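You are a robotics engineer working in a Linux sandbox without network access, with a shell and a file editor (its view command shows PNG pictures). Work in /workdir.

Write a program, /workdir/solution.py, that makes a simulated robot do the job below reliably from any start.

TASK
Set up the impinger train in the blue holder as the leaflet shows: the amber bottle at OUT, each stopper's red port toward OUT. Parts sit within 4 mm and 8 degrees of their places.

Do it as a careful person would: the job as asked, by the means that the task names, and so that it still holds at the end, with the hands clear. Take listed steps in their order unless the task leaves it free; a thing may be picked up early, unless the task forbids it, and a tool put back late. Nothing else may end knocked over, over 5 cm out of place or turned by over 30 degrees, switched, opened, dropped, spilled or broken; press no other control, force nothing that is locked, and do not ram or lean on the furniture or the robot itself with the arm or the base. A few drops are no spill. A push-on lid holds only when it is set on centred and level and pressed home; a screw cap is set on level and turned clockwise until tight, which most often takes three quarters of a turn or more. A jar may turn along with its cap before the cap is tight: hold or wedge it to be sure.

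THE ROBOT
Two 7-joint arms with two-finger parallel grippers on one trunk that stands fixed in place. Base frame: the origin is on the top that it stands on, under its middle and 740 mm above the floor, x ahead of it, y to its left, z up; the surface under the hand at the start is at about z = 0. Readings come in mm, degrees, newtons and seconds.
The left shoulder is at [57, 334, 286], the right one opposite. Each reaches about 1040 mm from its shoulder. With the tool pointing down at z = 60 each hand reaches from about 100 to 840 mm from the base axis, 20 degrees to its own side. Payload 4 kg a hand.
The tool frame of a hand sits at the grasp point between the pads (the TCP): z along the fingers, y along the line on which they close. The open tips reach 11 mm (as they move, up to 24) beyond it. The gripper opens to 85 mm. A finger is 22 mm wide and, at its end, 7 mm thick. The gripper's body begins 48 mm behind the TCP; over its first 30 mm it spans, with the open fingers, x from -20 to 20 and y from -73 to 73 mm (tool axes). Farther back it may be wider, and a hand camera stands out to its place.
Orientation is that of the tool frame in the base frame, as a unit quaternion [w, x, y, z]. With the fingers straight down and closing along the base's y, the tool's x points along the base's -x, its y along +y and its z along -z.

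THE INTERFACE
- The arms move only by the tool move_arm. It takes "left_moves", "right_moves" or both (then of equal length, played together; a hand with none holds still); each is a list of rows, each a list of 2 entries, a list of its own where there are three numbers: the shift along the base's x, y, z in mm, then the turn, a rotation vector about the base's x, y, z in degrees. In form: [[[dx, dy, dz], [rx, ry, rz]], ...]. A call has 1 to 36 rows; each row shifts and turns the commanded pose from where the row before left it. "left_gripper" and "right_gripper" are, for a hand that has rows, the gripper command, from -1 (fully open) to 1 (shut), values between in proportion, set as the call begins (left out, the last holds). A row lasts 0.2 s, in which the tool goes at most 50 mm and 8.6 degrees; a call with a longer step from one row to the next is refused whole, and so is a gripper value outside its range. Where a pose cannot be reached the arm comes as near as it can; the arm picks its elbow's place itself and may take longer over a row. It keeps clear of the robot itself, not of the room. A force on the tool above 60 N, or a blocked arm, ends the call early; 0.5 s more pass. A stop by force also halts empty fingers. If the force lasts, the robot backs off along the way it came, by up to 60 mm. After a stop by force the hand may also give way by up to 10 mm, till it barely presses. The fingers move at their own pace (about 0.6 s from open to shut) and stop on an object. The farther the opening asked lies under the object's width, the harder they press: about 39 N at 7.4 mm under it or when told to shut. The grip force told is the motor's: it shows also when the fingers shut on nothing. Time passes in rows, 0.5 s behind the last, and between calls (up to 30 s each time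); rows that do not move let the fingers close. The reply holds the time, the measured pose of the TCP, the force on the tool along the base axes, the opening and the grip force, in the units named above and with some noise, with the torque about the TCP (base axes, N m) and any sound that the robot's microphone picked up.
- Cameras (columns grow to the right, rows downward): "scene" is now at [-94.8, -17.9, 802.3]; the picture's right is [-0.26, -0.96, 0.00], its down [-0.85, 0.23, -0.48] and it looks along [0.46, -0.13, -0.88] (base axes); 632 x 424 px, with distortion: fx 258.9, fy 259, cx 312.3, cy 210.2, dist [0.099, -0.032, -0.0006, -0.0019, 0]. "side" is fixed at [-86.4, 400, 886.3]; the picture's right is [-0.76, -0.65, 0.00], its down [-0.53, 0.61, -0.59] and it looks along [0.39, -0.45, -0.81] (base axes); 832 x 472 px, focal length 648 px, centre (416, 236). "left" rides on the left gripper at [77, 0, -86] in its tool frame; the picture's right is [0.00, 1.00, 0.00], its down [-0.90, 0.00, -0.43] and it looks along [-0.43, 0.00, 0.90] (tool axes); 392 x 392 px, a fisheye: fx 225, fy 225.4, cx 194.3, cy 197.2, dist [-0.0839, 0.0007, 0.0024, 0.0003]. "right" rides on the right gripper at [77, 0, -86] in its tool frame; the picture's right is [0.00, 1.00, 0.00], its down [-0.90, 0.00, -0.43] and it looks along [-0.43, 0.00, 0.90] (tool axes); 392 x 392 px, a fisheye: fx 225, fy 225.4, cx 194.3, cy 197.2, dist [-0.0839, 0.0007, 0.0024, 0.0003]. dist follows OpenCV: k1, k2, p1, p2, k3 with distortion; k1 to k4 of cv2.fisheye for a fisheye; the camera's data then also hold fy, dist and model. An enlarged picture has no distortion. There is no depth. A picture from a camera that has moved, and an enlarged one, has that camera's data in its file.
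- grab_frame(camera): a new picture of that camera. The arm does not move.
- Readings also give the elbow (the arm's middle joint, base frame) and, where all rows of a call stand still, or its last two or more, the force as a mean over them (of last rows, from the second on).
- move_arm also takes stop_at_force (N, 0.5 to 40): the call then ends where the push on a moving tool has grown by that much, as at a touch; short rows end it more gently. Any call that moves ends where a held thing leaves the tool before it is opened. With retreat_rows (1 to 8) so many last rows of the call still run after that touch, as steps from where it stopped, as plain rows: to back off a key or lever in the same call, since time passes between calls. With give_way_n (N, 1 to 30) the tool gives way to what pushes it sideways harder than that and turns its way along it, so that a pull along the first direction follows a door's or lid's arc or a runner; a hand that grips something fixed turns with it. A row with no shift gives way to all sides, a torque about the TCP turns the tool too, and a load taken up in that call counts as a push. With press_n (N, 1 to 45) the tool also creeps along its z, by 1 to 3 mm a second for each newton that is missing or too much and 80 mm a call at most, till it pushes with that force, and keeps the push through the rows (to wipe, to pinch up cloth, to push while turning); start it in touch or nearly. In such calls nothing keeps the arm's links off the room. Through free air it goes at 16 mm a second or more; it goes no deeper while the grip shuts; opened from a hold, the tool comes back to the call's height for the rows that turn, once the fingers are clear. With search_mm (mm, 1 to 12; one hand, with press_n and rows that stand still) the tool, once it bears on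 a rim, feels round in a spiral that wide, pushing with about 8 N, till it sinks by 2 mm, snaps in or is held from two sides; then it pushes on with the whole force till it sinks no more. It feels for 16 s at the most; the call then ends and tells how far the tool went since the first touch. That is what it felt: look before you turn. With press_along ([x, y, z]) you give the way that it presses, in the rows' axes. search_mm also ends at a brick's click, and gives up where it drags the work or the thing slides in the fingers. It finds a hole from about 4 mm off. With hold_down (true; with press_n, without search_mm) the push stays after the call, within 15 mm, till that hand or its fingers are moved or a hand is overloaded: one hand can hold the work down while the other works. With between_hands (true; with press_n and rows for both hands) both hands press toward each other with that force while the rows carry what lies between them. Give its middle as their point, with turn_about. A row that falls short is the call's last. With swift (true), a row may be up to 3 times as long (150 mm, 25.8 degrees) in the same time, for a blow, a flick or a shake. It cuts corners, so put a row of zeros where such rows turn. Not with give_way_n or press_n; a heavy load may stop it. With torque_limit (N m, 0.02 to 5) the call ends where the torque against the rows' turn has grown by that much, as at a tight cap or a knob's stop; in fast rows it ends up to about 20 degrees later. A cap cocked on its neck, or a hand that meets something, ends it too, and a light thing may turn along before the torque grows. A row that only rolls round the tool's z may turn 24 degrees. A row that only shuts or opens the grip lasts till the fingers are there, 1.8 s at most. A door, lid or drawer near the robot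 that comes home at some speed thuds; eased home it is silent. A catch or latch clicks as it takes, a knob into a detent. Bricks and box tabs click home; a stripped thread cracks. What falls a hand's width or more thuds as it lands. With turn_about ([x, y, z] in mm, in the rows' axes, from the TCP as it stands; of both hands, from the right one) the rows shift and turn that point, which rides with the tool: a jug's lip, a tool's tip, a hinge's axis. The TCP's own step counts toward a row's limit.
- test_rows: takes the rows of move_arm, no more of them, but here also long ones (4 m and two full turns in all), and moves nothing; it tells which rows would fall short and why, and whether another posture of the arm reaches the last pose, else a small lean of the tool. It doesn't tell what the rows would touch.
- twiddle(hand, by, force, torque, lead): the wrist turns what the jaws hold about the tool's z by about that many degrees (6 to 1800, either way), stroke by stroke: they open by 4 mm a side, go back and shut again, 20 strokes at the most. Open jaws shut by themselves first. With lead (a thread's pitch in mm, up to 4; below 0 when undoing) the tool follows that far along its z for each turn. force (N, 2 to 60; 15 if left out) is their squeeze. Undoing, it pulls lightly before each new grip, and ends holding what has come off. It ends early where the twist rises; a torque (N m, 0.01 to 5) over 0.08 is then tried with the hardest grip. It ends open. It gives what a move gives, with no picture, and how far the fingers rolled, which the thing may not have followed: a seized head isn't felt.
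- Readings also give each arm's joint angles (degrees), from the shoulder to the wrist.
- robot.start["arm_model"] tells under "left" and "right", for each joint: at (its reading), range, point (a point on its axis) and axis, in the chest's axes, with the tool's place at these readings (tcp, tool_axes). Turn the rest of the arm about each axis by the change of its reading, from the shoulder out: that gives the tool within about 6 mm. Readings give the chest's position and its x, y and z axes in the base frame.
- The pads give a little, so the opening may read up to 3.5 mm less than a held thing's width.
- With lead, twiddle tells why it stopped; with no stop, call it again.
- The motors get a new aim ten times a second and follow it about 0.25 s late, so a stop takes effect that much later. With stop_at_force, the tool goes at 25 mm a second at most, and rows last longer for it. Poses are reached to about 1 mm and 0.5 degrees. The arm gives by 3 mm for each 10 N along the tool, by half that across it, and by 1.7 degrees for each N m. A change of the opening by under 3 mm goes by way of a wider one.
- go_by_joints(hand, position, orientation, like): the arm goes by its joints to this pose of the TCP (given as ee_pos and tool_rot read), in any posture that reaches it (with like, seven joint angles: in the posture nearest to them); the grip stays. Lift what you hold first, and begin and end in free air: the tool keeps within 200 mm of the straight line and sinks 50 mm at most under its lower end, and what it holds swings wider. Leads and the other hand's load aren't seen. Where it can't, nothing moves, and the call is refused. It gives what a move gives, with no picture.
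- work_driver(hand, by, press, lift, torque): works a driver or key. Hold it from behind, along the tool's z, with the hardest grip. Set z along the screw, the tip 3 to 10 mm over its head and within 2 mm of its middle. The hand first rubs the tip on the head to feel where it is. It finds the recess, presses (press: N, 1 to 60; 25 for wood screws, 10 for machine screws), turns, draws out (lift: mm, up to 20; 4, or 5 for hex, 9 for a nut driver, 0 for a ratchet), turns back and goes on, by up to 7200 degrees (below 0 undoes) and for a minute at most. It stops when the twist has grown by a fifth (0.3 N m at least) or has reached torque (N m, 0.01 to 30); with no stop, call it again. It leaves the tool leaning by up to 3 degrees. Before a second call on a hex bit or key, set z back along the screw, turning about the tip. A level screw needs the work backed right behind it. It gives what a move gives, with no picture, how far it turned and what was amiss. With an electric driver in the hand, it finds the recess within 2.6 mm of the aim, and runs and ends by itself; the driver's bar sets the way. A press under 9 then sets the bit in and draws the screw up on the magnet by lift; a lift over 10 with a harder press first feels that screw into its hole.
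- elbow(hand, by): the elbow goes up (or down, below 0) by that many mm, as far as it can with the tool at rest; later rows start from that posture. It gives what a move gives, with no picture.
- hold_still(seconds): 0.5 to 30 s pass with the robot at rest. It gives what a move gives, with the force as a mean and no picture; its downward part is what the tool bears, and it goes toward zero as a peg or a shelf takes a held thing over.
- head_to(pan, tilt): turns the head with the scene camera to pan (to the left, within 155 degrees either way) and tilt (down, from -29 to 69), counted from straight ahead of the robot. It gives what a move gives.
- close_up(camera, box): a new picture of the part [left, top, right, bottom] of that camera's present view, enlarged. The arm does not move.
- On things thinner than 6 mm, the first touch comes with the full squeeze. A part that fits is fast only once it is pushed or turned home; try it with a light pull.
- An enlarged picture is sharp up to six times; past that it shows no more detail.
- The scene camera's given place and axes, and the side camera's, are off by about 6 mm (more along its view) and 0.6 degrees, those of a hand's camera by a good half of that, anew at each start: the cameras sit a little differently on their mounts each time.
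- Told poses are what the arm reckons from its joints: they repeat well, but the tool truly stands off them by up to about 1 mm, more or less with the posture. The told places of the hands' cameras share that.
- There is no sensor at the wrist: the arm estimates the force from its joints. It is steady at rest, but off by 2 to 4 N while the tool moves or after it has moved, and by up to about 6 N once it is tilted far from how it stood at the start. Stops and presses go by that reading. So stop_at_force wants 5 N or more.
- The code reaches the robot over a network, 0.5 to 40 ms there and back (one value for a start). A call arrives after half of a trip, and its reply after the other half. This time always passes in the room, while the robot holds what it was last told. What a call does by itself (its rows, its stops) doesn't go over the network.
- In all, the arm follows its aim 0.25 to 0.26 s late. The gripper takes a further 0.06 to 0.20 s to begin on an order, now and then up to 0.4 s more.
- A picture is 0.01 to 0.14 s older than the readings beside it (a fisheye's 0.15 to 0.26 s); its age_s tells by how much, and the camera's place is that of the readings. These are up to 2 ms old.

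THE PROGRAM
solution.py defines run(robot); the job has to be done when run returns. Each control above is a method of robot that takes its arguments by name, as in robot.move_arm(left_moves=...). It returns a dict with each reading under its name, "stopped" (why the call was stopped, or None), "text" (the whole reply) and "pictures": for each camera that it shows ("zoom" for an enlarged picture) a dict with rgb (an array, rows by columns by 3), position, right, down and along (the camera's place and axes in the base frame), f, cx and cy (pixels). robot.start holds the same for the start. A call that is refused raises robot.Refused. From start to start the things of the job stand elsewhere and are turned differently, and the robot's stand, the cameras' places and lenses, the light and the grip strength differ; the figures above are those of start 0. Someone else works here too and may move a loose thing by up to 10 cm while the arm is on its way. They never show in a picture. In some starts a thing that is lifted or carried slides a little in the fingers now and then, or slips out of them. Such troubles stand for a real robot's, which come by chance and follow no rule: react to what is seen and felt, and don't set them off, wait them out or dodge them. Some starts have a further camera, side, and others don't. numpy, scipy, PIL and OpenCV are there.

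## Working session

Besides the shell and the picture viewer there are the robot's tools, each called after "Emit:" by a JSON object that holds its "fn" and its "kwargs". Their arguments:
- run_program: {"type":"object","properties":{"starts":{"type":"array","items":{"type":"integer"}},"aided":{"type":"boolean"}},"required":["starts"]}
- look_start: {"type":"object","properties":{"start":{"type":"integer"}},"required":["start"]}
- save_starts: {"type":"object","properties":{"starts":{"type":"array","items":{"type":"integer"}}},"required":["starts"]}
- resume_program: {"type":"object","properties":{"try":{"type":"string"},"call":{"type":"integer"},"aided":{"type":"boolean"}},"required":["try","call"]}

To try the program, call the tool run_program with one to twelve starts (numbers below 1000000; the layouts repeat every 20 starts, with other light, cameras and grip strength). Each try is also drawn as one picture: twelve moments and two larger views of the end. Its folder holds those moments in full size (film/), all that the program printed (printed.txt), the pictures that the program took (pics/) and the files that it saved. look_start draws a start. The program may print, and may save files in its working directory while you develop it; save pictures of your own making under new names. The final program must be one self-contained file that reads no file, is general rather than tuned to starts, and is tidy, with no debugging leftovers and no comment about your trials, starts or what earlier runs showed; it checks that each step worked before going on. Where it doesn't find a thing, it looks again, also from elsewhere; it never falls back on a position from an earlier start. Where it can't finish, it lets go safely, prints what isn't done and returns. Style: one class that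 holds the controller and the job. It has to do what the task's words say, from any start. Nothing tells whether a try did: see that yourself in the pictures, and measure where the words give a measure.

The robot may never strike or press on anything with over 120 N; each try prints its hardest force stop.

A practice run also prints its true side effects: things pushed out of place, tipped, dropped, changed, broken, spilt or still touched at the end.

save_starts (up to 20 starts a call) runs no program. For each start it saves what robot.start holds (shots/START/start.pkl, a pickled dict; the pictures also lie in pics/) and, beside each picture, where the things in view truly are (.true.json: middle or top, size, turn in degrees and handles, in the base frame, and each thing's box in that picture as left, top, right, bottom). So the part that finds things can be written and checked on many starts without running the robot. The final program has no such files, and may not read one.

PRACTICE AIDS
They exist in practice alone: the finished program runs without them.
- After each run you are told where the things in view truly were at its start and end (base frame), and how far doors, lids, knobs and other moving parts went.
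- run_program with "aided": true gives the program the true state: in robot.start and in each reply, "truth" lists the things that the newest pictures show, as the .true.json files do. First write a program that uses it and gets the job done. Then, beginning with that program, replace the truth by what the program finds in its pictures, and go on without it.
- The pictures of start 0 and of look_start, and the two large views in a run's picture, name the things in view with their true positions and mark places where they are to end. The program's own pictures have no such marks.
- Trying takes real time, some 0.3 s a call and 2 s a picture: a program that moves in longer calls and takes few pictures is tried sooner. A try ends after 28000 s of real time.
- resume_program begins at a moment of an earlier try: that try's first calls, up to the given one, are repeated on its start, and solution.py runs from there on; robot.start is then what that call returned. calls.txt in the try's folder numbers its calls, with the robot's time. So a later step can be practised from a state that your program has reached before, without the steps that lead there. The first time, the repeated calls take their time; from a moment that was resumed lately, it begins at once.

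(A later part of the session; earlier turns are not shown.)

View /workdir/tmp/a.png

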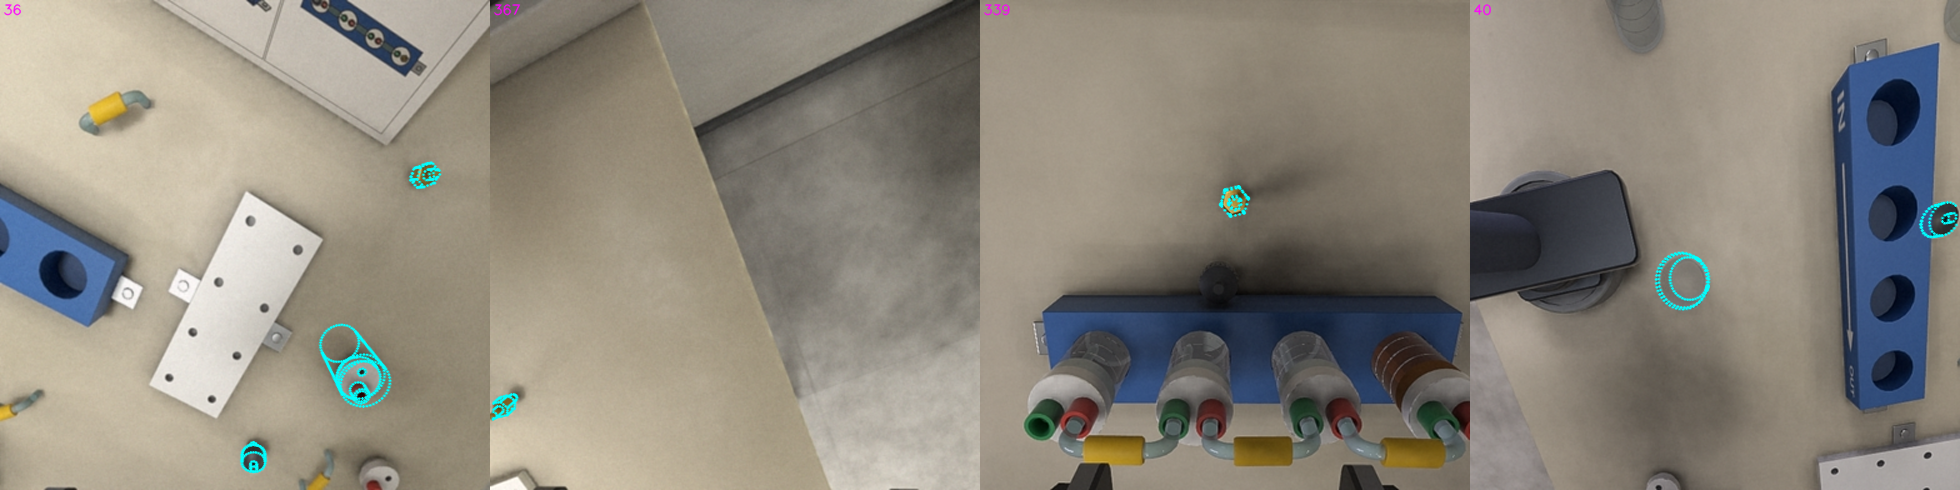

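```bash
cd /workdir && wc -l src/* && cat src/a_geometry.py src/b_vision.py
```

```text
  175 src/a_geometry.py
  231 src/b_vision.py
  110 src/c_find.py
  159 src/d_arm.py
   84 src/d_station.py
  771 src/e_job.py
 1530 total
"""Builds the impinger train in the blue holder.

Lengths are in mm, angles in degrees; a pose is a 4 x 4 matrix. Every part is found by fitting
its outline to the hand cameras' pictures, and is put in by feel.
"""
from functools import lru_cache
from types import SimpleNamespace

import cv2
import numpy as np
from scipy import ndimage
from scipy.spatial.transform import Rotation

X, Y, Z = np.eye(3)
HANDS = {"left": 1, "right": -1}


# ---------------------------------------------------------------- poses

def shift(x=0.0, y=0.0, z=0.0):
    pose = np.eye(4)
    pose[:3, 3] = x, y, z
    return pose


def turn(vector):
    pose = np.eye(4)
    pose[:3, :3] = cv2.Rodrigues(np.radians(np.asarray(vector, float)))[0]
    return pose


def turn_of(pose):
    return Rotation.from_matrix(pose[:3, :3]).as_rotvec(degrees=True)


def placed(pose, point):
    """The pose's orientation at another point."""
    moved = pose.copy()
    moved[:3, 3] = point
    return moved


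def rigid(axes, point):
    """The pose at a point whose axes come nearest to these columns."""
    left, _, right = np.linalg.svd(axes)
    pose = shift(*point)
    pose[:3, :3] = left @ right
    return pose


def inverse(pose):
    return np.linalg.inv(pose)


def between(start, end, share):
    point = (1 - share) * start[:3, 3] + share * end[:3, 3]
    return rigid((turn(share * turn_of(end @ inverse(start))) @ start)[:3, :3], point)


def apart(a, b):
    """How far two poses differ, a degree counting as 2 mm."""
    return max(length((a - b)[:3, 3]), 2 * length(turn_of(a @ inverse(b))))


def apply(pose, points):
    return np.asarray(points, float) @ pose[:3, :3].T + pose[:3, 3]


def length(vectors):
    return np.linalg.norm(vectors, axis=-1)


def unit(vectors):
    return vectors / (length(vectors)[..., None] + 1e-12)


def bearing(vector):
    return np.degrees(np.arctan2(vector[..., 1], vector[..., 0]))


def angle_between(a, b):
    return np.degrees(np.arccos(np.clip(unit(a) @ unit(b), -1, 1)))


def wrap(angle):
    return (angle + 180) % 360 - 180


def grid(*axes):
    return np.stack(np.meshgrid(*axes, indexing="ij"), -1)


# ---------------------------------------------------------------- shapes

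def solid(start, end, radius, end_radius=None, rims=(True, True), corners=0):
    """A cone, cylinder or prism; rims says which of its ends show as an edge."""
    start, end = np.array(start, float), np.array(end, float)
    axis = unit(end - start)
    u = X if abs(axis[2]) > 0.999 else Y
    return SimpleNamespace(start=start, axes=np.array([u, np.cross(axis, u), axis]), long=length(end - start),
                           radii=(radius, radius if end_radius is None else end_radius), rims=rims, corners=corners)


def lathe(profile, x=0.0):
    """The solids of an upright turned profile of (height, radius)."""
    return [solid((x, 0, z0), (x, 0, z1), r0, r1, rims=(i == 0 or profile[i - 1][0] == z0, True))
            for i, ((z0, r0), (z1, r1)) in enumerate(zip(profile, profile[1:])) if z1 > z0]


def ring(centre, radius):
    angles = np.linspace(0, 2 * np.pi, 49)
    return np.asarray(centre) + radius * (np.outer(np.cos(angles), X) + np.outer(np.sin(angles), Y))


def shape(solids=(), lines=(), details=(), clear=False):
    """What a camera can see of a thing: solids, and further edges as chains of points.

    The details are edges that show only from close by, but also through all solids except the first.
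    """
    lines = [np.array(line, float) for line in lines]
    for s in solids:
        angles = np.linspace(0, 2 * np.pi, (s.corners or 48) + 1)
        spokes = np.outer(np.cos(angles), s.axes[0]) + np.outer(np.sin(angles), s.axes[1])
        s.ends = [s.start + along * s.axes[2] + r * spokes for along, r in zip((0, s.long), s.radii)]
        lines += [end for end, shown in zip(s.ends, s.rims) if shown]
        lines += [np.array(pair) for pair in zip(*s.ends)][:s.corners]
    return SimpleNamespace(solids=solids, lines=lines, details=details, opaque=() if clear else solids, samples={})


def bend_shape():
    solids, arc = [solid((-12, 0, 34), (12, 0, 34), 6.1)], np.radians([0, 22.5, 45, 67.5, 90])
    for side in (-1, 1):
        spine = [(side * 22.5, 0, 1.5)] + [(side * (11.5 + 11 * np.cos(a)), 0, 23 + 11 * np.sin(a)) for a in arc]
        solids += lathe(STEM[:2], side * 22.5)
        solids += [solid(a, b, 3.5, rims=(False, False)) for a, b in zip(spine, spine[1:])]
    return shape(solids, details=[ring((side * 22.5, 0, 14), 3.5) for side in (-1, 1)])


def rests(form, tipped, period=360, spins=(0,)):
    """The poses in which a part rests on the table when it is tipped by this turn."""
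    poses = [turn(yaw * Z) @ turn(tipped) @ turn(spin * Z) for yaw in range(0, period, 15) for spin in spins]
    corners = np.vstack([end for s in form.solids for end in s.ends])
    return [shift(z=-apply(pose, corners)[:, 2].min()) @ pose for pose in poses]


def kind(name, colour, form, width, tips, period, lying):
    """A kind of part. Its first solid has the colour; the fingers hold it over this width with their tips
    at this height. It looks the same after a turn by period, and lying lists how it may lie."""
    mark = form.solids[0].start + form.solids[0].long / 2 * form.solids[0].axes[2]
    return SimpleNamespace(name=name, colour=colour, form=form, mark=mark, width=width, tips=tips, period=period,
                           rests=[rests(form, 0 * Z, period)] + [rests(form, *way) for way in lying])


PITCH, PORT, PLUG, HOLDER_TOP, FLOOR = 62, 8.5, 12, 43, 6
STEM = [(0, 2.5), (1.5, 3.5), (14, 3.5)]
BOTTLE, BAND, MOUTH = lathe([(0, 18), (100, 18)]), ring((0, 0, 86), 18), ring((0, 0, 100), 15.5)
CORK = lathe([(24, 7), (40, 7)], PORT) + lathe([(0, 13.5), (1.5, 15), (12, 15), (12, 19), (23.4, 19)])
TUBE_HEAD = shape(lathe([(100, 7), (116, 7)]), [ring((0, 0, 116), 5.1)])
TUBE_SHAPE = shape(TUBE_HEAD.solids + lathe([(0, 1.2), (4, 3), (100, 3)]), [ring((0, 0, 116), 5.1)])
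STOPPER_SHAPE = shape(CORK, [ring((PORT, 0, 40), 5.1), ring((-PORT, 0, 24), 3.4)])
FITTED_SHAPE = shape(CORK + lathe([(24, 7), (40, 7)], -PORT), [ring((x, 0, 40), 5.1) for x in (-PORT, PORT)])
FILTER_SHAPE = shape(lathe([(20, 11.4), (34.1, 11.4), (37.1, 3), (46, 3)]) + lathe(STEM + [(20, 11.4)]))
BARB_SHAPE = shape([solid((0, 0, 14), (0, 0, 29), 8.08, corners=6)] + lathe(STEM)
                   + lathe([(29, 3.4), (41, 3.4), (45.5, 2.4)]))

CLEAR = kind("clear bottle", None, shape(BOTTLE, [BAND], [MOUTH], clear=True), 36, 64, 15, [(90 * Y, 360)])
AMBER = kind("amber bottle", "amber", shape(BOTTLE, [], [BAND, MOUTH]), 36, 64, 15, [(90 * Y, 360)])
STOPPER = kind("stopper", "red", STOPPER_SHAPE, 38, 12, 360, [(tip * Y, 360, range(0, 360, 45)) for tip in (90, 69)])
FITTED = kind("stopper with its dip tube", "red", FITTED_SHAPE, 38, 13, 360, [])
TUBE = kind("dip tube", "green", TUBE_SHAPE, 14, 102, 15, [(87.6 * Y, 360)])
BEND = kind("glass bend", "yellow", bend_shape(), 12, 23, 180, [(85.5 * X, 360)])
FILTER = kind("inlet filter", "black", FILTER_SHAPE, 22.5, 17, 15, [(90 * Y, 360)])
BARB = kind("hose barb", "yellow", BARB_SHAPE, 14, 15.5, 60, [(90 * Y, 360, (30,))])
KINDS = (CLEAR, AMBER, STOPPER, TUBE, BEND, FILTER, BARB)
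TUBE.rests[0] = [shift(z=6)]


# ---------------------------------------------------------------- pictures

# Each colour's hue, how far the hue may stray, and its least saturation.
HUES = {"red": (357, 14, 0.33), "yellow": (44, 13, 0.5), "amber": (19, 19, 0.42), "green": (140, 35, 0.3),
        "blue": (217, 16, 0.36)}


def picture(rgb, pose, focal, centre):
    return SimpleNamespace(rgb=rgb, pose=pose, eye=pose[:3, 3], focal=focal, centre=np.array(centre, float), maps={})


def camera_pose(data):
    return rigid(np.stack([data["right"], data["down"], data["along"]], 1), data["position"])


def shrunk(pic, factor):
    if factor >= 1:
        return pic
    rgb = cv2.resize(pic.rgb, None, fx=factor, fy=factor, interpolation=cv2.INTER_AREA)
    return picture(rgb, pic.pose, pic.focal * factor, (pic.centre + 0.5) * factor - 0.5)


def project(pic, points):
    seen = (points - pic.eye) @ pic.pose[:3, :3]
    return pic.focal * seen[..., :2] / np.maximum(seen[..., 2:], 1e-3) + pic.centre


def on_level(pic, pixel, height):
    """The point at this height that a pixel shows."""
    ray = pic.pose[:3, :3] @ np.append((pixel - pic.centre) / pic.focal, 1)
    return pic.eye + ray * (height - pic.eye[2]) / ray[2]


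def scale_at(pic, point):
    """Pixels to the mm."""
    return pic.focal / max((point - pic.eye) @ pic.pose[:3, 2], 1)


def within(pic, pixels, border=2):
    return ((pixels >= border) & (pixels <= np.array(pic.rgb.shape[1::-1]) - 1 - border)).all(-1)


def sample(image, pixels):
    pixels = pixels.astype(np.float32)
    return cv2.remap(image, pixels[..., 0], pixels[..., 1], cv2.INTER_LINEAR, borderMode=cv2.BORDER_REPLICATE)


def tones(pic):
    if "tones" not in pic.maps:
        pic.maps["tones"] = np.sqrt(cv2.GaussianBlur(pic.rgb.astype(np.float32), (0, 0), 0.8) + 4)
    return pic.maps["tones"]


def edge_field(pic, blur):
    """How surely an edge runs through each pixel, with its direction as a doubled angle."""
    if blur not in pic.maps:
        gx, gy = cv2.Sobel(tones(pic), -1, 1, 0) / 8, cv2.Sobel(tones(pic), -1, 0, 1) / 8
        power = (gx * gx + gy * gy).sum(2)
        field = np.dstack([(gx * gx - gy * gy).sum(2), (2 * gx * gy).sum(2)]) / (power + 0.12 ** 2)[..., None]
        pic.maps[blur] = cv2.GaussianBlur(field, (0, 0), blur)
    return pic.maps[blur]


def doubled(normals):
    return np.stack([normals[:, 0] ** 2 - normals[:, 1] ** 2, 2 * normals[:, 0] * normals[:, 1]], 1)


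def tint(pic, colour):
    """The pixels that have one of the parts' colours."""
    if colour not in pic.maps:
        hue, saturation, value = cv2.split(cv2.cvtColor(pic.rgb.astype(np.float32) / 255, cv2.COLOR_RGB2HSV))
        if colour == "black":
            scale = scale_at(pic, on_level(pic, np.array(value.shape[::-1]) / 2, 25))
            ground = cv2.medianBlur(pic.rgb.max(2), 2 * round(np.clip(40 * scale, 10, 120)) + 1) / 255
            mask = (value < 0.66 * ground) & (saturation < 0.35)
        else:
            middle, spread, least = HUES[colour]
            mask = (abs(wrap(hue - middle)) < spread) & (saturation > least) & (value > 0.06)
        pic.maps[colour] = mask
    return pic.maps[colour]


# ---------------------------------------------------------------- fitting outlines

def hidden(solids, points, eye):
    """Which points have a solid between them and the eye."""
    ahead = points[:, None] + unit(eye - points)[:, None] * np.geomspace(0.7, 110, 22)[:, None]
    covered = np.zeros(len(points), bool)
    for s in solids:
        local = (ahead - s.start) @ s.axes.T
        share = local[..., 2] / s.long
        radius = (s.radii[0] + share * (s.radii[1] - s.radii[0])) * (0.87 if s.corners else 1) - 0.15
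        covered |= ((abs(share - 0.5) < 0.498) & (local[..., 0] ** 2 + local[..., 1] ** 2 < radius ** 2)).any(1)
    return covered


def spread_along(lines, step):
    points, tangents = [np.zeros((0, 3))], [np.zeros((0, 3))]
    for line in lines:
        run = np.append(0, np.cumsum(length(np.diff(line, axis=0))))
        count = max(1, round(run[-1] / step))
        at = (np.arange(count) + 0.5) * run[-1] / count
        piece = np.searchsorted(run, at) - 1
        tangents.append(unit(line[piece + 1] - line[piece]))
        points.append(line[piece] + tangents[-1] * (at - run[piece])[:, None])
    return np.vstack(points), np.vstack(tangents)


def flanks(solids, eye):
    """The lines along which round solids turn away from the eye."""
    for s in solids:
        x, y, z = s.axes @ (eye - s.start)
        radius = s.radii[0] + z / s.long * (s.radii[1] - s.radii[0])
        if not s.corners and abs(radius) < np.hypot(x, y):
            for side in (-1, 1):
                angle = np.arctan2(y, x) + side * np.arccos(radius / np.hypot(x, y))
                spoke = np.cos(angle) * s.axes[0] + np.sin(angle) * s.axes[1]
                yield np.array([s.start + s.radii[0] * spoke, s.start + s.long * s.axes[2] + s.radii[1] * spoke])


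def outline(pic, form, pose, step, screen=None):
    """The edges that a thing at this pose shows, a step apart: points, pixels, pixel normals and weights."""
    eye = apply(inverse(pose), pic.eye)
    if step not in form.samples:
        form.samples[step] = spread_along(form.lines, step), spread_along(form.details if step < 1.5 else [], step)
    lines, details = form.samples[step]
    points, tangents = map(np.vstack, zip(details, lines, spread_along(flanks(form.solids, eye), step)))
    shown = ~hidden(form.opaque, points, eye)
    shown[:len(details[0])] = ~hidden(form.opaque[:1], details[0], eye)
    points, tangents = apply(pose, points[shown]), tangents[shown] @ pose[:3, :3].T
    pixels = project(pic, points)
    shown = within(pic, pixels)
    if screen is not None:
        shown &= ~screen(points, pic.eye)
    points, tangents, pixels = points[shown], tangents[shown], pixels[shown]
    run = unit(project(pic, points + 0.1 * tangents) - pixels)
    weights = length(np.cross(tangents, unit(points - pic.eye)))
    return points, pixels, np.stack([run[:, 1], -run[:, 0]], 1), weights


def nearest_edges(pic, pixels, normals, reach):
    """How far along each normal the picture's edge lies, and how strong it is."""
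    offsets = np.arange(-reach - 1, reach + 1.01, 0.25)
    across = pixels[:, None] + offsets[:, None] * normals[:, None]
    sideways = normals[:, None, ::-1] * [1, -1]
    profile = sum(sample(tones(pic), across + k * sideways) for k in (-1, 0, 1)) / 3
    slope = 4 * length(ndimage.gaussian_filter1d(profile, 2, axis=1, order=1, mode="nearest"))
    before, here, after = slope[:, :-2], slope[:, 1:-1], slope[:, 2:]
    merit = np.sqrt(here) * ((here >= before) & (here > after)) * np.exp(-(offsets[1:-1] / reach) ** 2)
    best = np.arange(len(pixels)), merit.argmax(1)
    finer = 0.5 * (before - after)[best] / np.minimum((before - 2 * here + after)[best], -1e-9)
    return offsets[1:-1][best[1]] + 0.25 * np.clip(finer, -1, 1), here[best] * (merit[best] > 0)


def align(views, pose, frame, freedom, reaches=(5, 3, 2, 1.5), step=1.0, screen=None):
    """Moves a thing until its outline lies on the edges in the views, given as (picture, shape).

    freedom holds how far it may likely be off: three shifts and three turns about the frame's axes.
    """
    prior = 1 / np.maximum(freedom, 1e-4) ** 2
    change = np.zeros(6)
    moved = pose
    for reach in reaches:
        rows, gaps, trust = [np.zeros((0, 6))], [[]], [[]]
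        for pic, form in views:
            points, pixels, normals, weights = outline(pic, form, moved, step, screen)
            if len(points):
                gap, strength = nearest_edges(pic, pixels, normals, reach)
                pull = np.stack([((project(pic, points + 0.01 * axis) - pixels) * normals).sum(1) * 100
                                 for axis in frame[:3, :3].T], 1)
                arms = apply(inverse(frame), points) - change[:3]
                rows.append(np.hstack([pull, np.radians(np.cross(arms, pull))]))
                gaps.append(gap)
                trust.append(weights * strength ** 2 / (strength ** 2 + 0.15 ** 2))
        rows, gaps, trust = np.vstack(rows), np.concatenate(gaps), np.concatenate(trust)
        delta = np.zeros(6)
        for width in (reach, reach / 2, reach / 3, reach / 3):
            weights = trust / (1 + ((gaps - rows @ delta) / width) ** 2) ** 2
            delta = np.linalg.solve(rows.T @ (weights[:, None] * rows) + np.diag(prior),
                                    rows.T @ (weights * gaps) - prior * change)
        change += delta
        moved = frame @ placed(turn(change[3:]), change[:3]) @ inverse(frame) @ pose
    return rigid(moved[:3, :3], moved[:3, 3])


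def agreement(pic, form, pose, step=1.0, screen=None):
    """The share of a thing's outline that the picture bears out, 0 to 1."""
    _, pixels, normals, weights = outline(pic, form, pose, step, screen)
    if len(pixels) < 8:
        return 0.0
    gap, strength = nearest_edges(pic, pixels, normals, 2)
    field = unit(sample(edge_field(pic, 0.6), (pixels + gap[:, None] * normals)[None])[0])
    along = np.clip((field * doubled(normals)).sum(1), 0, 1) ** 2
    merit = along * np.exp(-0.5 * gap ** 2) * strength ** 2 / (strength ** 2 + 0.08 ** 2)
    return float(weights @ merit / weights.sum())


def best_shift(views, pose, shifts, step, screen=None, blur=1.0):
    """The pose, moved by that one of the shifts which lays its outline best on the edges, with its merit."""
    merit, total = np.zeros(len(shifts)), 1e-6
    for pic, form in views:
        points, _, normals, weights = outline(pic, form, pose, step, screen)
        if len(points) >= 8:
            field = sample(edge_field(pic, blur), project(pic, points + shifts[:, None]))
            merit += field.reshape(len(shifts), -1) @ (doubled(normals) * weights[:, None]).ravel()
            total += weights.sum()
    return merit.max() / total, shift(*shifts[merit.argmax()]) @ pose


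def shifts_within(reach, step):
    """A grid of shifts within a reach along x, y and z."""
    counts = np.ceil(np.divide(reach, step)).astype(int)
    return grid(*[np.arange(-n, n + 1) for n in counts]).reshape(-1, 3) * np.asarray(step, float)


def locate(pic, form, guesses, frame, reach, freedom, screen):
    """Finds a thing in a close picture near one of the guessed poses; gives its pose and a score.

    The frame rides on the thing, which may be off by a reach along its axes.
    """
    coarse = shrunk(pic, 2.2 / scale_at(pic, (guesses[0] @ frame)[:3, 3]))
    shifts = shifts_within(reach, 0.6)
    tries = [best_shift([(coarse, form)], pose, shifts @ (pose @ frame)[:3, :3].T, 1.2, screen) for pose in guesses]
    fits = []
    for _, pose in sorted(tries, key=lambda attempt: -attempt[0])[:5]:
        pose = align([(coarse, form)], pose, pose @ frame, freedom, (3, 2), 1.0, screen)
        pose = align([(pic, form)], pose, pose @ frame, np.multiply(freedom, 0.6), (4, 3, 2), 0.7, screen)
        fits.append((pose, agreement(coarse, form, pose, 1.0, screen)))
    return max(fits, key=lambda fit: fit[1])
```

```bash
cd /workdir && cat src/c_find.py src/d_arm.py src/d_station.py
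```

```text
# ---------------------------------------------------------------- finding loose parts

def colour_match(pic, what, pose):
    """How well the part's coloured piece fills a patch of its colour, up to 1."""
    if what.colour is None:
        mask = ~(tint(pic, "amber") | tint(pic, "red"))
    else:
        mask = tint(pic, what.colour)
    body, piece = np.zeros((2, *mask.shape), np.uint8)
    for s in what.form.solids:
        hull = cv2.convexHull(project(pic, apply(pose, np.vstack(s.ends))).round().astype(np.int32))
        cv2.fillConvexPoly(body, hull, 1)
        if s is what.form.solids[0]:
            piece[:] = body
    if not piece.any():
        return 0.0
    if what.colour is None:
        return 1 - 5 * (~mask[piece > 0]).mean()
    away = cv2.distanceTransform(1 - body, cv2.DIST_L2, 3) / scale_at(pic, pose[:3, 3])
    around = (away > 2) & (away < 7)
    return mask[piece > 0].mean() - 1.5 * mask[around].sum() / max(around.sum(), 1)


def seen_as(what, pose):
    """A tube that stands in its rack shows only its head."""
    return TUBE_HEAD if what is TUBE and pose[2, 2] > 0.9 else what.form


def in_full(pic, what, pose):
    corners = np.vstack([end[::6] for s in seen_as(what, pose).solids for end in s.ends])
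    return within(pic, project(pic, apply(pose, corners)), -3).all()


def resting_fit(pic, what, pose, step, screen, reaches=(3, 2, 1.5)):
    """Fits a part that rests on the table."""
    standing = pose[2, 2] > 0.99
    centre = apply(pose, what.mark)
    freedom = [5, 5, 0, 0, 0, 0 if standing and what.period == 15 else 10]
    pose = align([(pic, seen_as(what, pose))], pose, shift(*centre), freedom, reaches, step, screen)
    if what is STOPPER and not standing:
        pose = align([(pic, what.form)], pose, pose, [0, 0, 0, 0, 0, 20], reaches, step, screen)
    return pose


def match(pic, what, pixel, reach, ways, screen):
    """The resting pose in which a part explains the picture best near a pixel, and its score."""
    best = SimpleNamespace(kind=what, pose=None, score=0.0)
    for poses in ways:
        tries = []
        for pose in poses:
            mark = apply(pose, what.mark)
            point = on_level(pic, pixel, mark[2])
            shifts = shifts_within((reach, reach, 0), 1.3) / scale_at(pic, point)
            tries.append(best_shift([(pic, seen_as(what, pose))], shift(*(point - mark)) @ pose, shifts, 2.5))
        for merit, pose in sorted(tries, key=lambda t: -t[0])[:2]:
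            if merit > 0.2:
                pose = resting_fit(pic, what, pose, 1.5, screen)
                score = agreement(pic, seen_as(what, pose), pose, 1.5, screen)
                score *= np.clip(colour_match(pic, what, pose) / 0.55, 0, 1)
                if score > best.score:
                    best.pose, best.score = pose, score
        if best.score > 0.68:
            break
    return best


def seeds(pic, what):
    """Pixels at which a part of this kind may be, each with how far off it may be."""
    if what.colour is None:
        busy = cv2.blur(length(edge_field(pic, 1.0)), (41, 41))
        pixels = grid(*[np.arange(14, size, 28) for size in busy.shape[::-1]]).reshape(-1, 2)
        return [(pixel, 15) for pixel in pixels if busy[pixel[1], pixel[0]] > 0.06]
    mask = tint(pic, what.colour).astype(np.uint8)
    mask = cv2.morphologyEx(mask, cv2.MORPH_CLOSE, np.ones((3, 3)))
    mask = cv2.morphologyEx(mask, cv2.MORPH_OPEN, np.ones((3, 3)))
    _, _, stats, centres = cv2.connectedComponentsWithStats(mask)
    piece = what.form.solids[0]
    found = []
    for area, centre in zip(stats[1:, cv2.CC_STAT_AREA], centres[1:]):
        scale = scale_at(pic, on_level(pic, centre, what.mark[2]))
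        if 0.6 * piece.radii[0] ** 2 < area / scale ** 2 < 8 * piece.radii[0] * (piece.radii[0] + piece.long):
            found.append((centre, round(0.3 * piece.long * scale) + 2))
    return found


def mark_of(part):
    return apply(part.pose, part.kind.mark)


def overlap(a, b):
    """Whether two finds claim the same room."""
    radii = sum(part.kind.form.solids[0].radii[0] for part in (a, b))
    return length((mark_of(a) - mark_of(b))[:2]) < max(radii, 16) - 2


def detect(pic, kinds, allowed, screen, fallen):
    """The parts of these kinds in a picture, at points that allowed accepts; lying clear bottles only with fallen."""
    finds = []
    for what in kinds:
        ways = what.rests if what.colour or fallen else what.rests[:1]
        for pixel, reach in seeds(pic, what):
            if within(pic, pixel, 10) and allowed(on_level(pic, pixel, what.mark[2]), pic.eye):
                finds.append(match(pic, what, pixel, reach, ways, screen))
    parts = []
    for find in sorted(finds, key=lambda find: -find.score):
        if find.score > 0.3 and allowed(mark_of(find), pic.eye) and not any(overlap(find, part) for part in parts):
            parts.append(find)
    return [part for part in parts if in_full(pic, part.kind, part.pose)]


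# ---------------------------------------------------------------- arm and gripper

UPPER_ARM, FOREARM, HAND = 421, 314, 309
STEEPEST = 56
OUTWARD = turn(180 * X)
CAMERA = shift(77, 0, -86) @ turn(-25.5 * Y) @ turn(90 * Z)


def shoulder(hand):
    return np.array([60.0, 330 * HANDS[hand], 286])


def posture(hand, poses):
    """The joint angles, with the elbow up, for tool poses, and how far they keep off the limits and the robot."""
    x, z = poses[..., :3, 0], poses[..., :3, 2]
    wrist = poses[..., :3, 3] - HAND * z - shoulder(hand)
    span, out = length(wrist), unit(wrist * [1, 1, 0])
    across = np.cross(Z, out)

    def corner(a, b, opposite):
        return np.arccos(np.clip((a * a + b * b - opposite * opposite) / (2 * a * b), -1, 1))

    def about(axis, a, b):
        return np.arctan2((np.cross(a, b) * axis).sum(-1), (a * b).sum(-1))

    rise = np.arcsin(wrist[..., 2] / span) + corner(UPPER_ARM, span, FOREARM)
    fore = unit(wrist - UPPER_ARM * (np.cos(rise)[..., None] * out + np.sin(rise)[..., None] * Z))
    hinge = unit(np.cross(fore, z))
    upper = [about(Z, X, out), np.pi / 2 - rise, 0 * span, np.pi - corner(UPPER_ARM, FOREARM, span)]
    lower = [about(fore, across, hinge), about(hinge, fore, z), about(-z, np.cross(z, hinge), x)]
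    angles = np.degrees(np.stack(upper + lower, -1))
    low, high = np.array([[-150, -60, -1e3, 14, -100, 8, -160], [150, 100, 1e3, 143, 100, 110, 160]])
    spine = poses[..., None, :3, 3] - z[..., None, :] * np.array([[75], [140], [220], [HAND]])
    columns = np.min([length((spine - column)[..., :2]) for column in (0, *map(shoulder, HANDS))], 0)
    room = (columns - np.where(spine[..., 2] > 170, 130, 116)).min(-1)
    return angles, np.minimum(np.minimum(angles - low, high - angles).min(-1), room / 2)


def swing(hand, start, end, roll_now):
    """Poses from start to end that go round the arm's base and keep the wrist's roll within its range."""
    def spelled(pose, roll_near):
        wrist = pose[:3, 3] - HAND * pose[:3, 2] - shoulder(hand)
        local = turn(-bearing(wrist) * Z) @ pose @ OUTWARD
        lean = unit(np.cross(Z, local[:3, 2])) * angle_between(Z, local[:3, 2])
        roll = roll_near + wrap(bearing((turn(-lean) @ local)[:3, 0]) - roll_near)
        return np.array([bearing(wrist), length(wrist[:2]), pose[2, 3], roll, *lean])

    poses = []
    ends = spelled(start, roll_now), spelled(end, posture(hand, end)[0][6])
    for way, radius, height, roll, *lean in np.linspace(*ends, 25):
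        wrist = shift(*shoulder(hand)[:2]) @ turn(way * Z) @ shift(radius) @ turn(lean) @ turn(roll * Z)
        pose = wrist @ OUTWARD @ shift(z=HAND)
        pose[2, 3] = height
        poses.append(pose)
    return np.array(poses)


def rows_along(poses, pace):
    """Rows for move_arm that follow the poses at up to pace mm a row, gently at both ends."""
    turns = [turn_of(b @ inverse(a)) for a, b in zip(poses, poses[1:])]
    costs = np.maximum(length(np.diff([pose[:3, 3] for pose in poses], axis=0)) / pace, length(np.array(turns)) / 8)
    run = np.append(0, np.cumsum(costs + 1e-6))
    count = 1
    while True:
        speeds = np.minimum(1, np.minimum(np.arange(count) + 1, count - np.arange(count)) / 2.5)
        if speeds.sum() >= run[-1]:
            break
        count += 1
    stops = [poses[0]]
    for at in np.cumsum(speeds) / speeds.sum() * run[-1]:
        i = int(np.clip(np.searchsorted(run, at) - 1, 0, len(turns) - 1))
        stops.append(between(poses[i], poses[i + 1], (at - run[i]) / (run[i + 1] - run[i])))
    return [[(b - a)[:3, 3].tolist(), turn_of(b @ inverse(a)).tolist()] for a, b in zip(stops, stops[1:])]


def fingertip(width):
    """How far the fingers reach beyond the TCP at this opening."""
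    return np.sqrt(57.49 ** 2 - (width / 2 - 5.7) ** 2) - 33


def pad_edges(width):
    """The edges of the finger pads that the hand's own camera sees."""
    edges = np.array([[(11, 1.54, -35.5), (11, 1.54, -6)], [(11, 6.53, -35.5), (11, 6.53, -6)],
                      [(11, 2.5, -37.5), (11, 5.5, -37.5)], [(-11, 0, -33), (-11, 0, -6)], [(-5, 0, 0), (5, 0, 0)],
                      [(9.5, 2.5, -1.32), (9.5, 5.5, -1.32)]]) + [0, width / 2, fingertip(width) + 0.1]
    return shape(lines=[*edges, *(edges * [1, -1, 1])])


@lru_cache(None)
def tool_balls(width):
    """The hand as balls: x, y, z and radius in the tool frame."""
    finger = [(x, 3.8, z, 3.9) for x in (-7, 0, 7) for z in (-4, -11, -18, -26, -34)]
    finger += [(0, 7.5, z, 7.5) for z in (-13, -22, -31)] + [(0, 19, -47, 13), (12, 7, -44, 8), (-12, 7, -44, 8)]
    half = np.vstack([np.array(finger) + [0, width / 2, fingertip(width), 0],
                      [(0, max(42, width / 2 + 12), -68, 21), (0, 22, -72, 20), (52, 22, -168, 31)]])
    body = [(0, 0, -100, 39), (82, 0, -98, 27), (50, 0, -112, 16)] + [(0, 0, -z, 48) for z in (140, 190, 245, 300)]
    return np.vstack([half, half * [1, -1, 1, 1], body])


def part_balls(what, pose):
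    """A part as balls."""
    balls = []
    for s in what.form.solids:
        radius = max(s.radii)
        for along in np.linspace(0, s.long, 2 + int(s.long / 12)):
            balls.append((*apply(pose, s.start + along * s.axes[2]), radius))
    return np.array(balls)


def behind_fingers(tool, width, points, eye):
    """Which points the fingers or the palm hide from the eye."""
    points, eye = apply(inverse(tool), points), apply(inverse(tool), eye)
    ahead = points[:, None] + unit(eye - points)[:, None] * np.geomspace(0.5, 500, 110)[:, None]
    x, y, z = abs(ahead[..., 0]), abs(ahead[..., 1]) - width / 2, ahead[..., 2] - fingertip(width)
    pad = (x < 11.3) & (y > -0.3) & (y < 7.8) & (z < 0.3) & (z > -38)
    link = (x < 8) & (y > 7) & (y < 15) & (z < -6) & (z > -44)
    knuckle = (x < 20) & (y > 0) & (y < 32) & (z < -36) & (z > -70)
    palm = (x < 38) & (y + width / 2 < 60) & (ahead[..., 2] < -62) & (ahead[..., 2] > -150)
    return (pad | link | knuckle | palm).any(1)


def grips(what):
    """How the fingers can hold a kind of part.

    Each grip has its height on the part, its turn, how far the tips reach past it, its width and its cost.
    """
    for lean in (0, 10, -10, 20, -20, 30, -30, 37, -37, 45, -45, 53, -53, 70, -70, 90, -90):
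        tipped = turn((180 + lean) * Y)
        above_tips = 5 + np.cos(np.radians(lean)) + 6 * np.sin(np.radians(abs(lean)))
        if what is BEND:
            for way in (0, 180):
                yield 5 + above_tips, turn((way + 90) * Z) @ tipped, 6, 52, 100
                for roll in (0, 12, -12, 24, -24, 36, -36, 72, -72, 85, -85) * (abs(lean) < 60):
                    yield 34, turn(roll * X) @ turn(way * Z) @ tipped, 11, 12, abs(roll) * 0.7
        else:
            sunk = {BARB.name: 5, TUBE.name: 1.5}.get(what.name, 0) * (abs(lean) > 40)
            for way in range(0, 360, 30 if what is BARB else 15):
                width, cost = (16, 25) if what is BARB and way % 60 else (what.width, 0)
                yield what.tips - sunk + above_tips, turn(way * Z) @ tipped, 6, width, cost


def lean_of(tools):
    return np.degrees(np.arccos(np.clip(-tools[..., 2, 2], -1, 1)))


def grasps(what, pose):
    """The ways to take a resting part: the tool's pose and the held point in its frame, the width and the cost."""
    ways = []
    for height, turned, beyond, width, cost in grips(what):
        tool = pose @ shift(z=height) @ turned @ shift(z=beyond - fingertip(width))
        balls = tool_balls(width)
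        lift = 0.8 - (apply(tool, balls[:, :3])[:, 2] - balls[:, 3]).min()
        if lean_of(tool) < STEEPEST and lift < (1 if pose[2, 2] > 0.9 else 8):
            grasp = inverse(pose) @ shift(z=max(lift, 0)) @ tool
            cost += sum(lean + lean ** 2 / 90 for lean in (lean_of(tool), lean_of(grasp)))
            ways.append(SimpleNamespace(grasp=grasp, point=height * Z, width=width, cost=cost))
    return ways


# ---------------------------------------------------------------- the station

def flat(lines, pose):
    return shape(lines=[apply(pose, [(x, y, 0) for x, y in line]) for line in lines])


def rectangle(x0, x1, y0, y1):
    return [(x0, y0), (x1, y0), (x1, y1), (x0, y1), (x0, y0)]


def fixture(form, middle, half):
    """A thing that stays where it is, with the box that it fills."""
    return SimpleNamespace(form=form, middle=middle, half=np.array(half, float))


HOLES = [(i - 1.5) * PITCH for i in range(4)]
SHEET = shift(z=5) @ turn(60 * X)
HOLDER_LINES = [rectangle(-125, 125, -30, 30)] + [ring((x, 0, 0), 18.4)[:, :2] for x in HOLES]
LEAFLET_LINES = ([rectangle(-210, 210, 0, 297)] + [[(-202, y), (202, y)] for y in (137, 268)]
                 + [[(x, 8), (x, 268)] for x in (-101, 0, 101)])
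HOLDER = fixture(flat(HOLDER_LINES, shift(z=HOLDER_TOP)), shift(z=HOLDER_TOP / 2), (125, 30, HOLDER_TOP / 2))
LEAFLET = fixture(flat(LEAFLET_LINES, SHEET), SHEET @ shift(0, 148, -120), (215, 155, 124))
PLATE = fixture(flat([rectangle(-37, 37, -95, 95)], shift(z=12)), shift(z=6), (38, 96, 7))
RACK = fixture(None, shift(z=53), (82, 17, 53))
ROBOT = [s for hand in HANDS for s in (solid((*shoulder(hand)[:2], 0), (*shoulder(hand)[:2], 220), 48),
                                       solid((*shoulder(hand)[:2], 220), (*shoulder(hand)[:2], 340), 62))]
ROBOT += [solid((0, 0, 0), (0, 0, 115), 62), solid((-20, 0, 115), (-100, 0, 800), 45)]


def spot(pic, form, guess, reach, yaws, step):
    """The pose of a fixture within a reach of a guess, or None."""
    views = [(shrunk(pic, 1.5 / step / scale_at(pic, guess[:3, 3])), form)]
    shifts = shifts_within((reach, reach, 0), step)
    tries = [best_shift(views, guess @ turn(yaw * Z), shifts, 2.5 * step) for yaw in yaws]
    pose = max(tries, key=lambda attempt: attempt[0])[1]
    for shown in (views, [(pic, form)]):
        pose = align(shown, pose, pose, (5, 5, 0, 0, 0, 3), (3, 2, 2), 3)
    return pose if agreement(*views[0], pose, 3) > 0.42 else None


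def holder_in(pic):
    """The holder's pose, x to the right as the camera sees it, or None."""
    _, labels, stats, _ = cv2.connectedComponentsWithStats(tint(pic, "blue").astype(np.uint8))
    for label in 1 + np.argsort(-stats[1:, cv2.CC_STAT_AREA])[:6]:
        pixels = np.argwhere(labels == label)[:, ::-1]
        points = np.array([on_level(pic, pixel, HOLDER_TOP)[:2] for pixel in pixels[::1 + len(pixels) // 2000]])
        middle, sides, way = cv2.minAreaRect(points.astype(np.float32))
        if 215 < max(sides) < 300 and 45 < min(sides) < 110:
            pose = shift(*middle) @ turn((way + 90 * (sides[1] > sides[0])) * Z)
            pose = pose if apply(inverse(pose), pic.eye)[1] < 0 else pose @ turn(180 * Z)
            pose = spot(pic, HOLDER.form, pose, 24, range(-3, 4), 1.5)
            if pose is not None:
                return pose
    return None


def shows_arrow(pic, holder):
    """Whether the holder's near side bears the IN -> OUT arrow, which reads from left to right."""
    face = apply(holder, grid(np.arange(-60, 60.0), [-30], np.arange(10, 32, 0.5))[:, 0])
    red = sample(pic.rgb[..., 0], project(pic, face)).astype(float)
    return np.median(red.max(1) / (np.median(red, 1) + 4)) > 1.4


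def train(holder):
    """The leaflet's steps in order. A slot's part goes depth mm into sockets, which are points on earlier parts."""
    def slot(what, depth, *sockets):
        slots.append(SimpleNamespace(number=len(slots), kind=what, depth=depth, sockets=sockets, part=None,
                                     done=False, tries=0, jams=0))
        return slots[-1]

    slots, base = [], SimpleNamespace(part=holder)
    port, bore, head = (PORT, 0, 40), (-PORT, 0, 24), (-PORT, 0, 40)
    bottles = [slot(what, HOLDER_TOP - FLOOR, (base, (x, 0, HOLDER_TOP)))
               for what, x in zip((CLEAR, CLEAR, CLEAR, AMBER), HOLES)]
    stoppers = [slot(STOPPER, PLUG, (bottle, (0, 0, 100))) for bottle in bottles]
    for stopper in stoppers:
        slot(TUBE, 100, (stopper, bore))
    for first, second in zip(stoppers, stoppers[1:]):
        slot(BEND, PLUG, (first, port), (second, head))
    slot(FILTER, PLUG, (stoppers[0], head))
    slot(BARB, PLUG, (stoppers[-1], port))
    return slots
```

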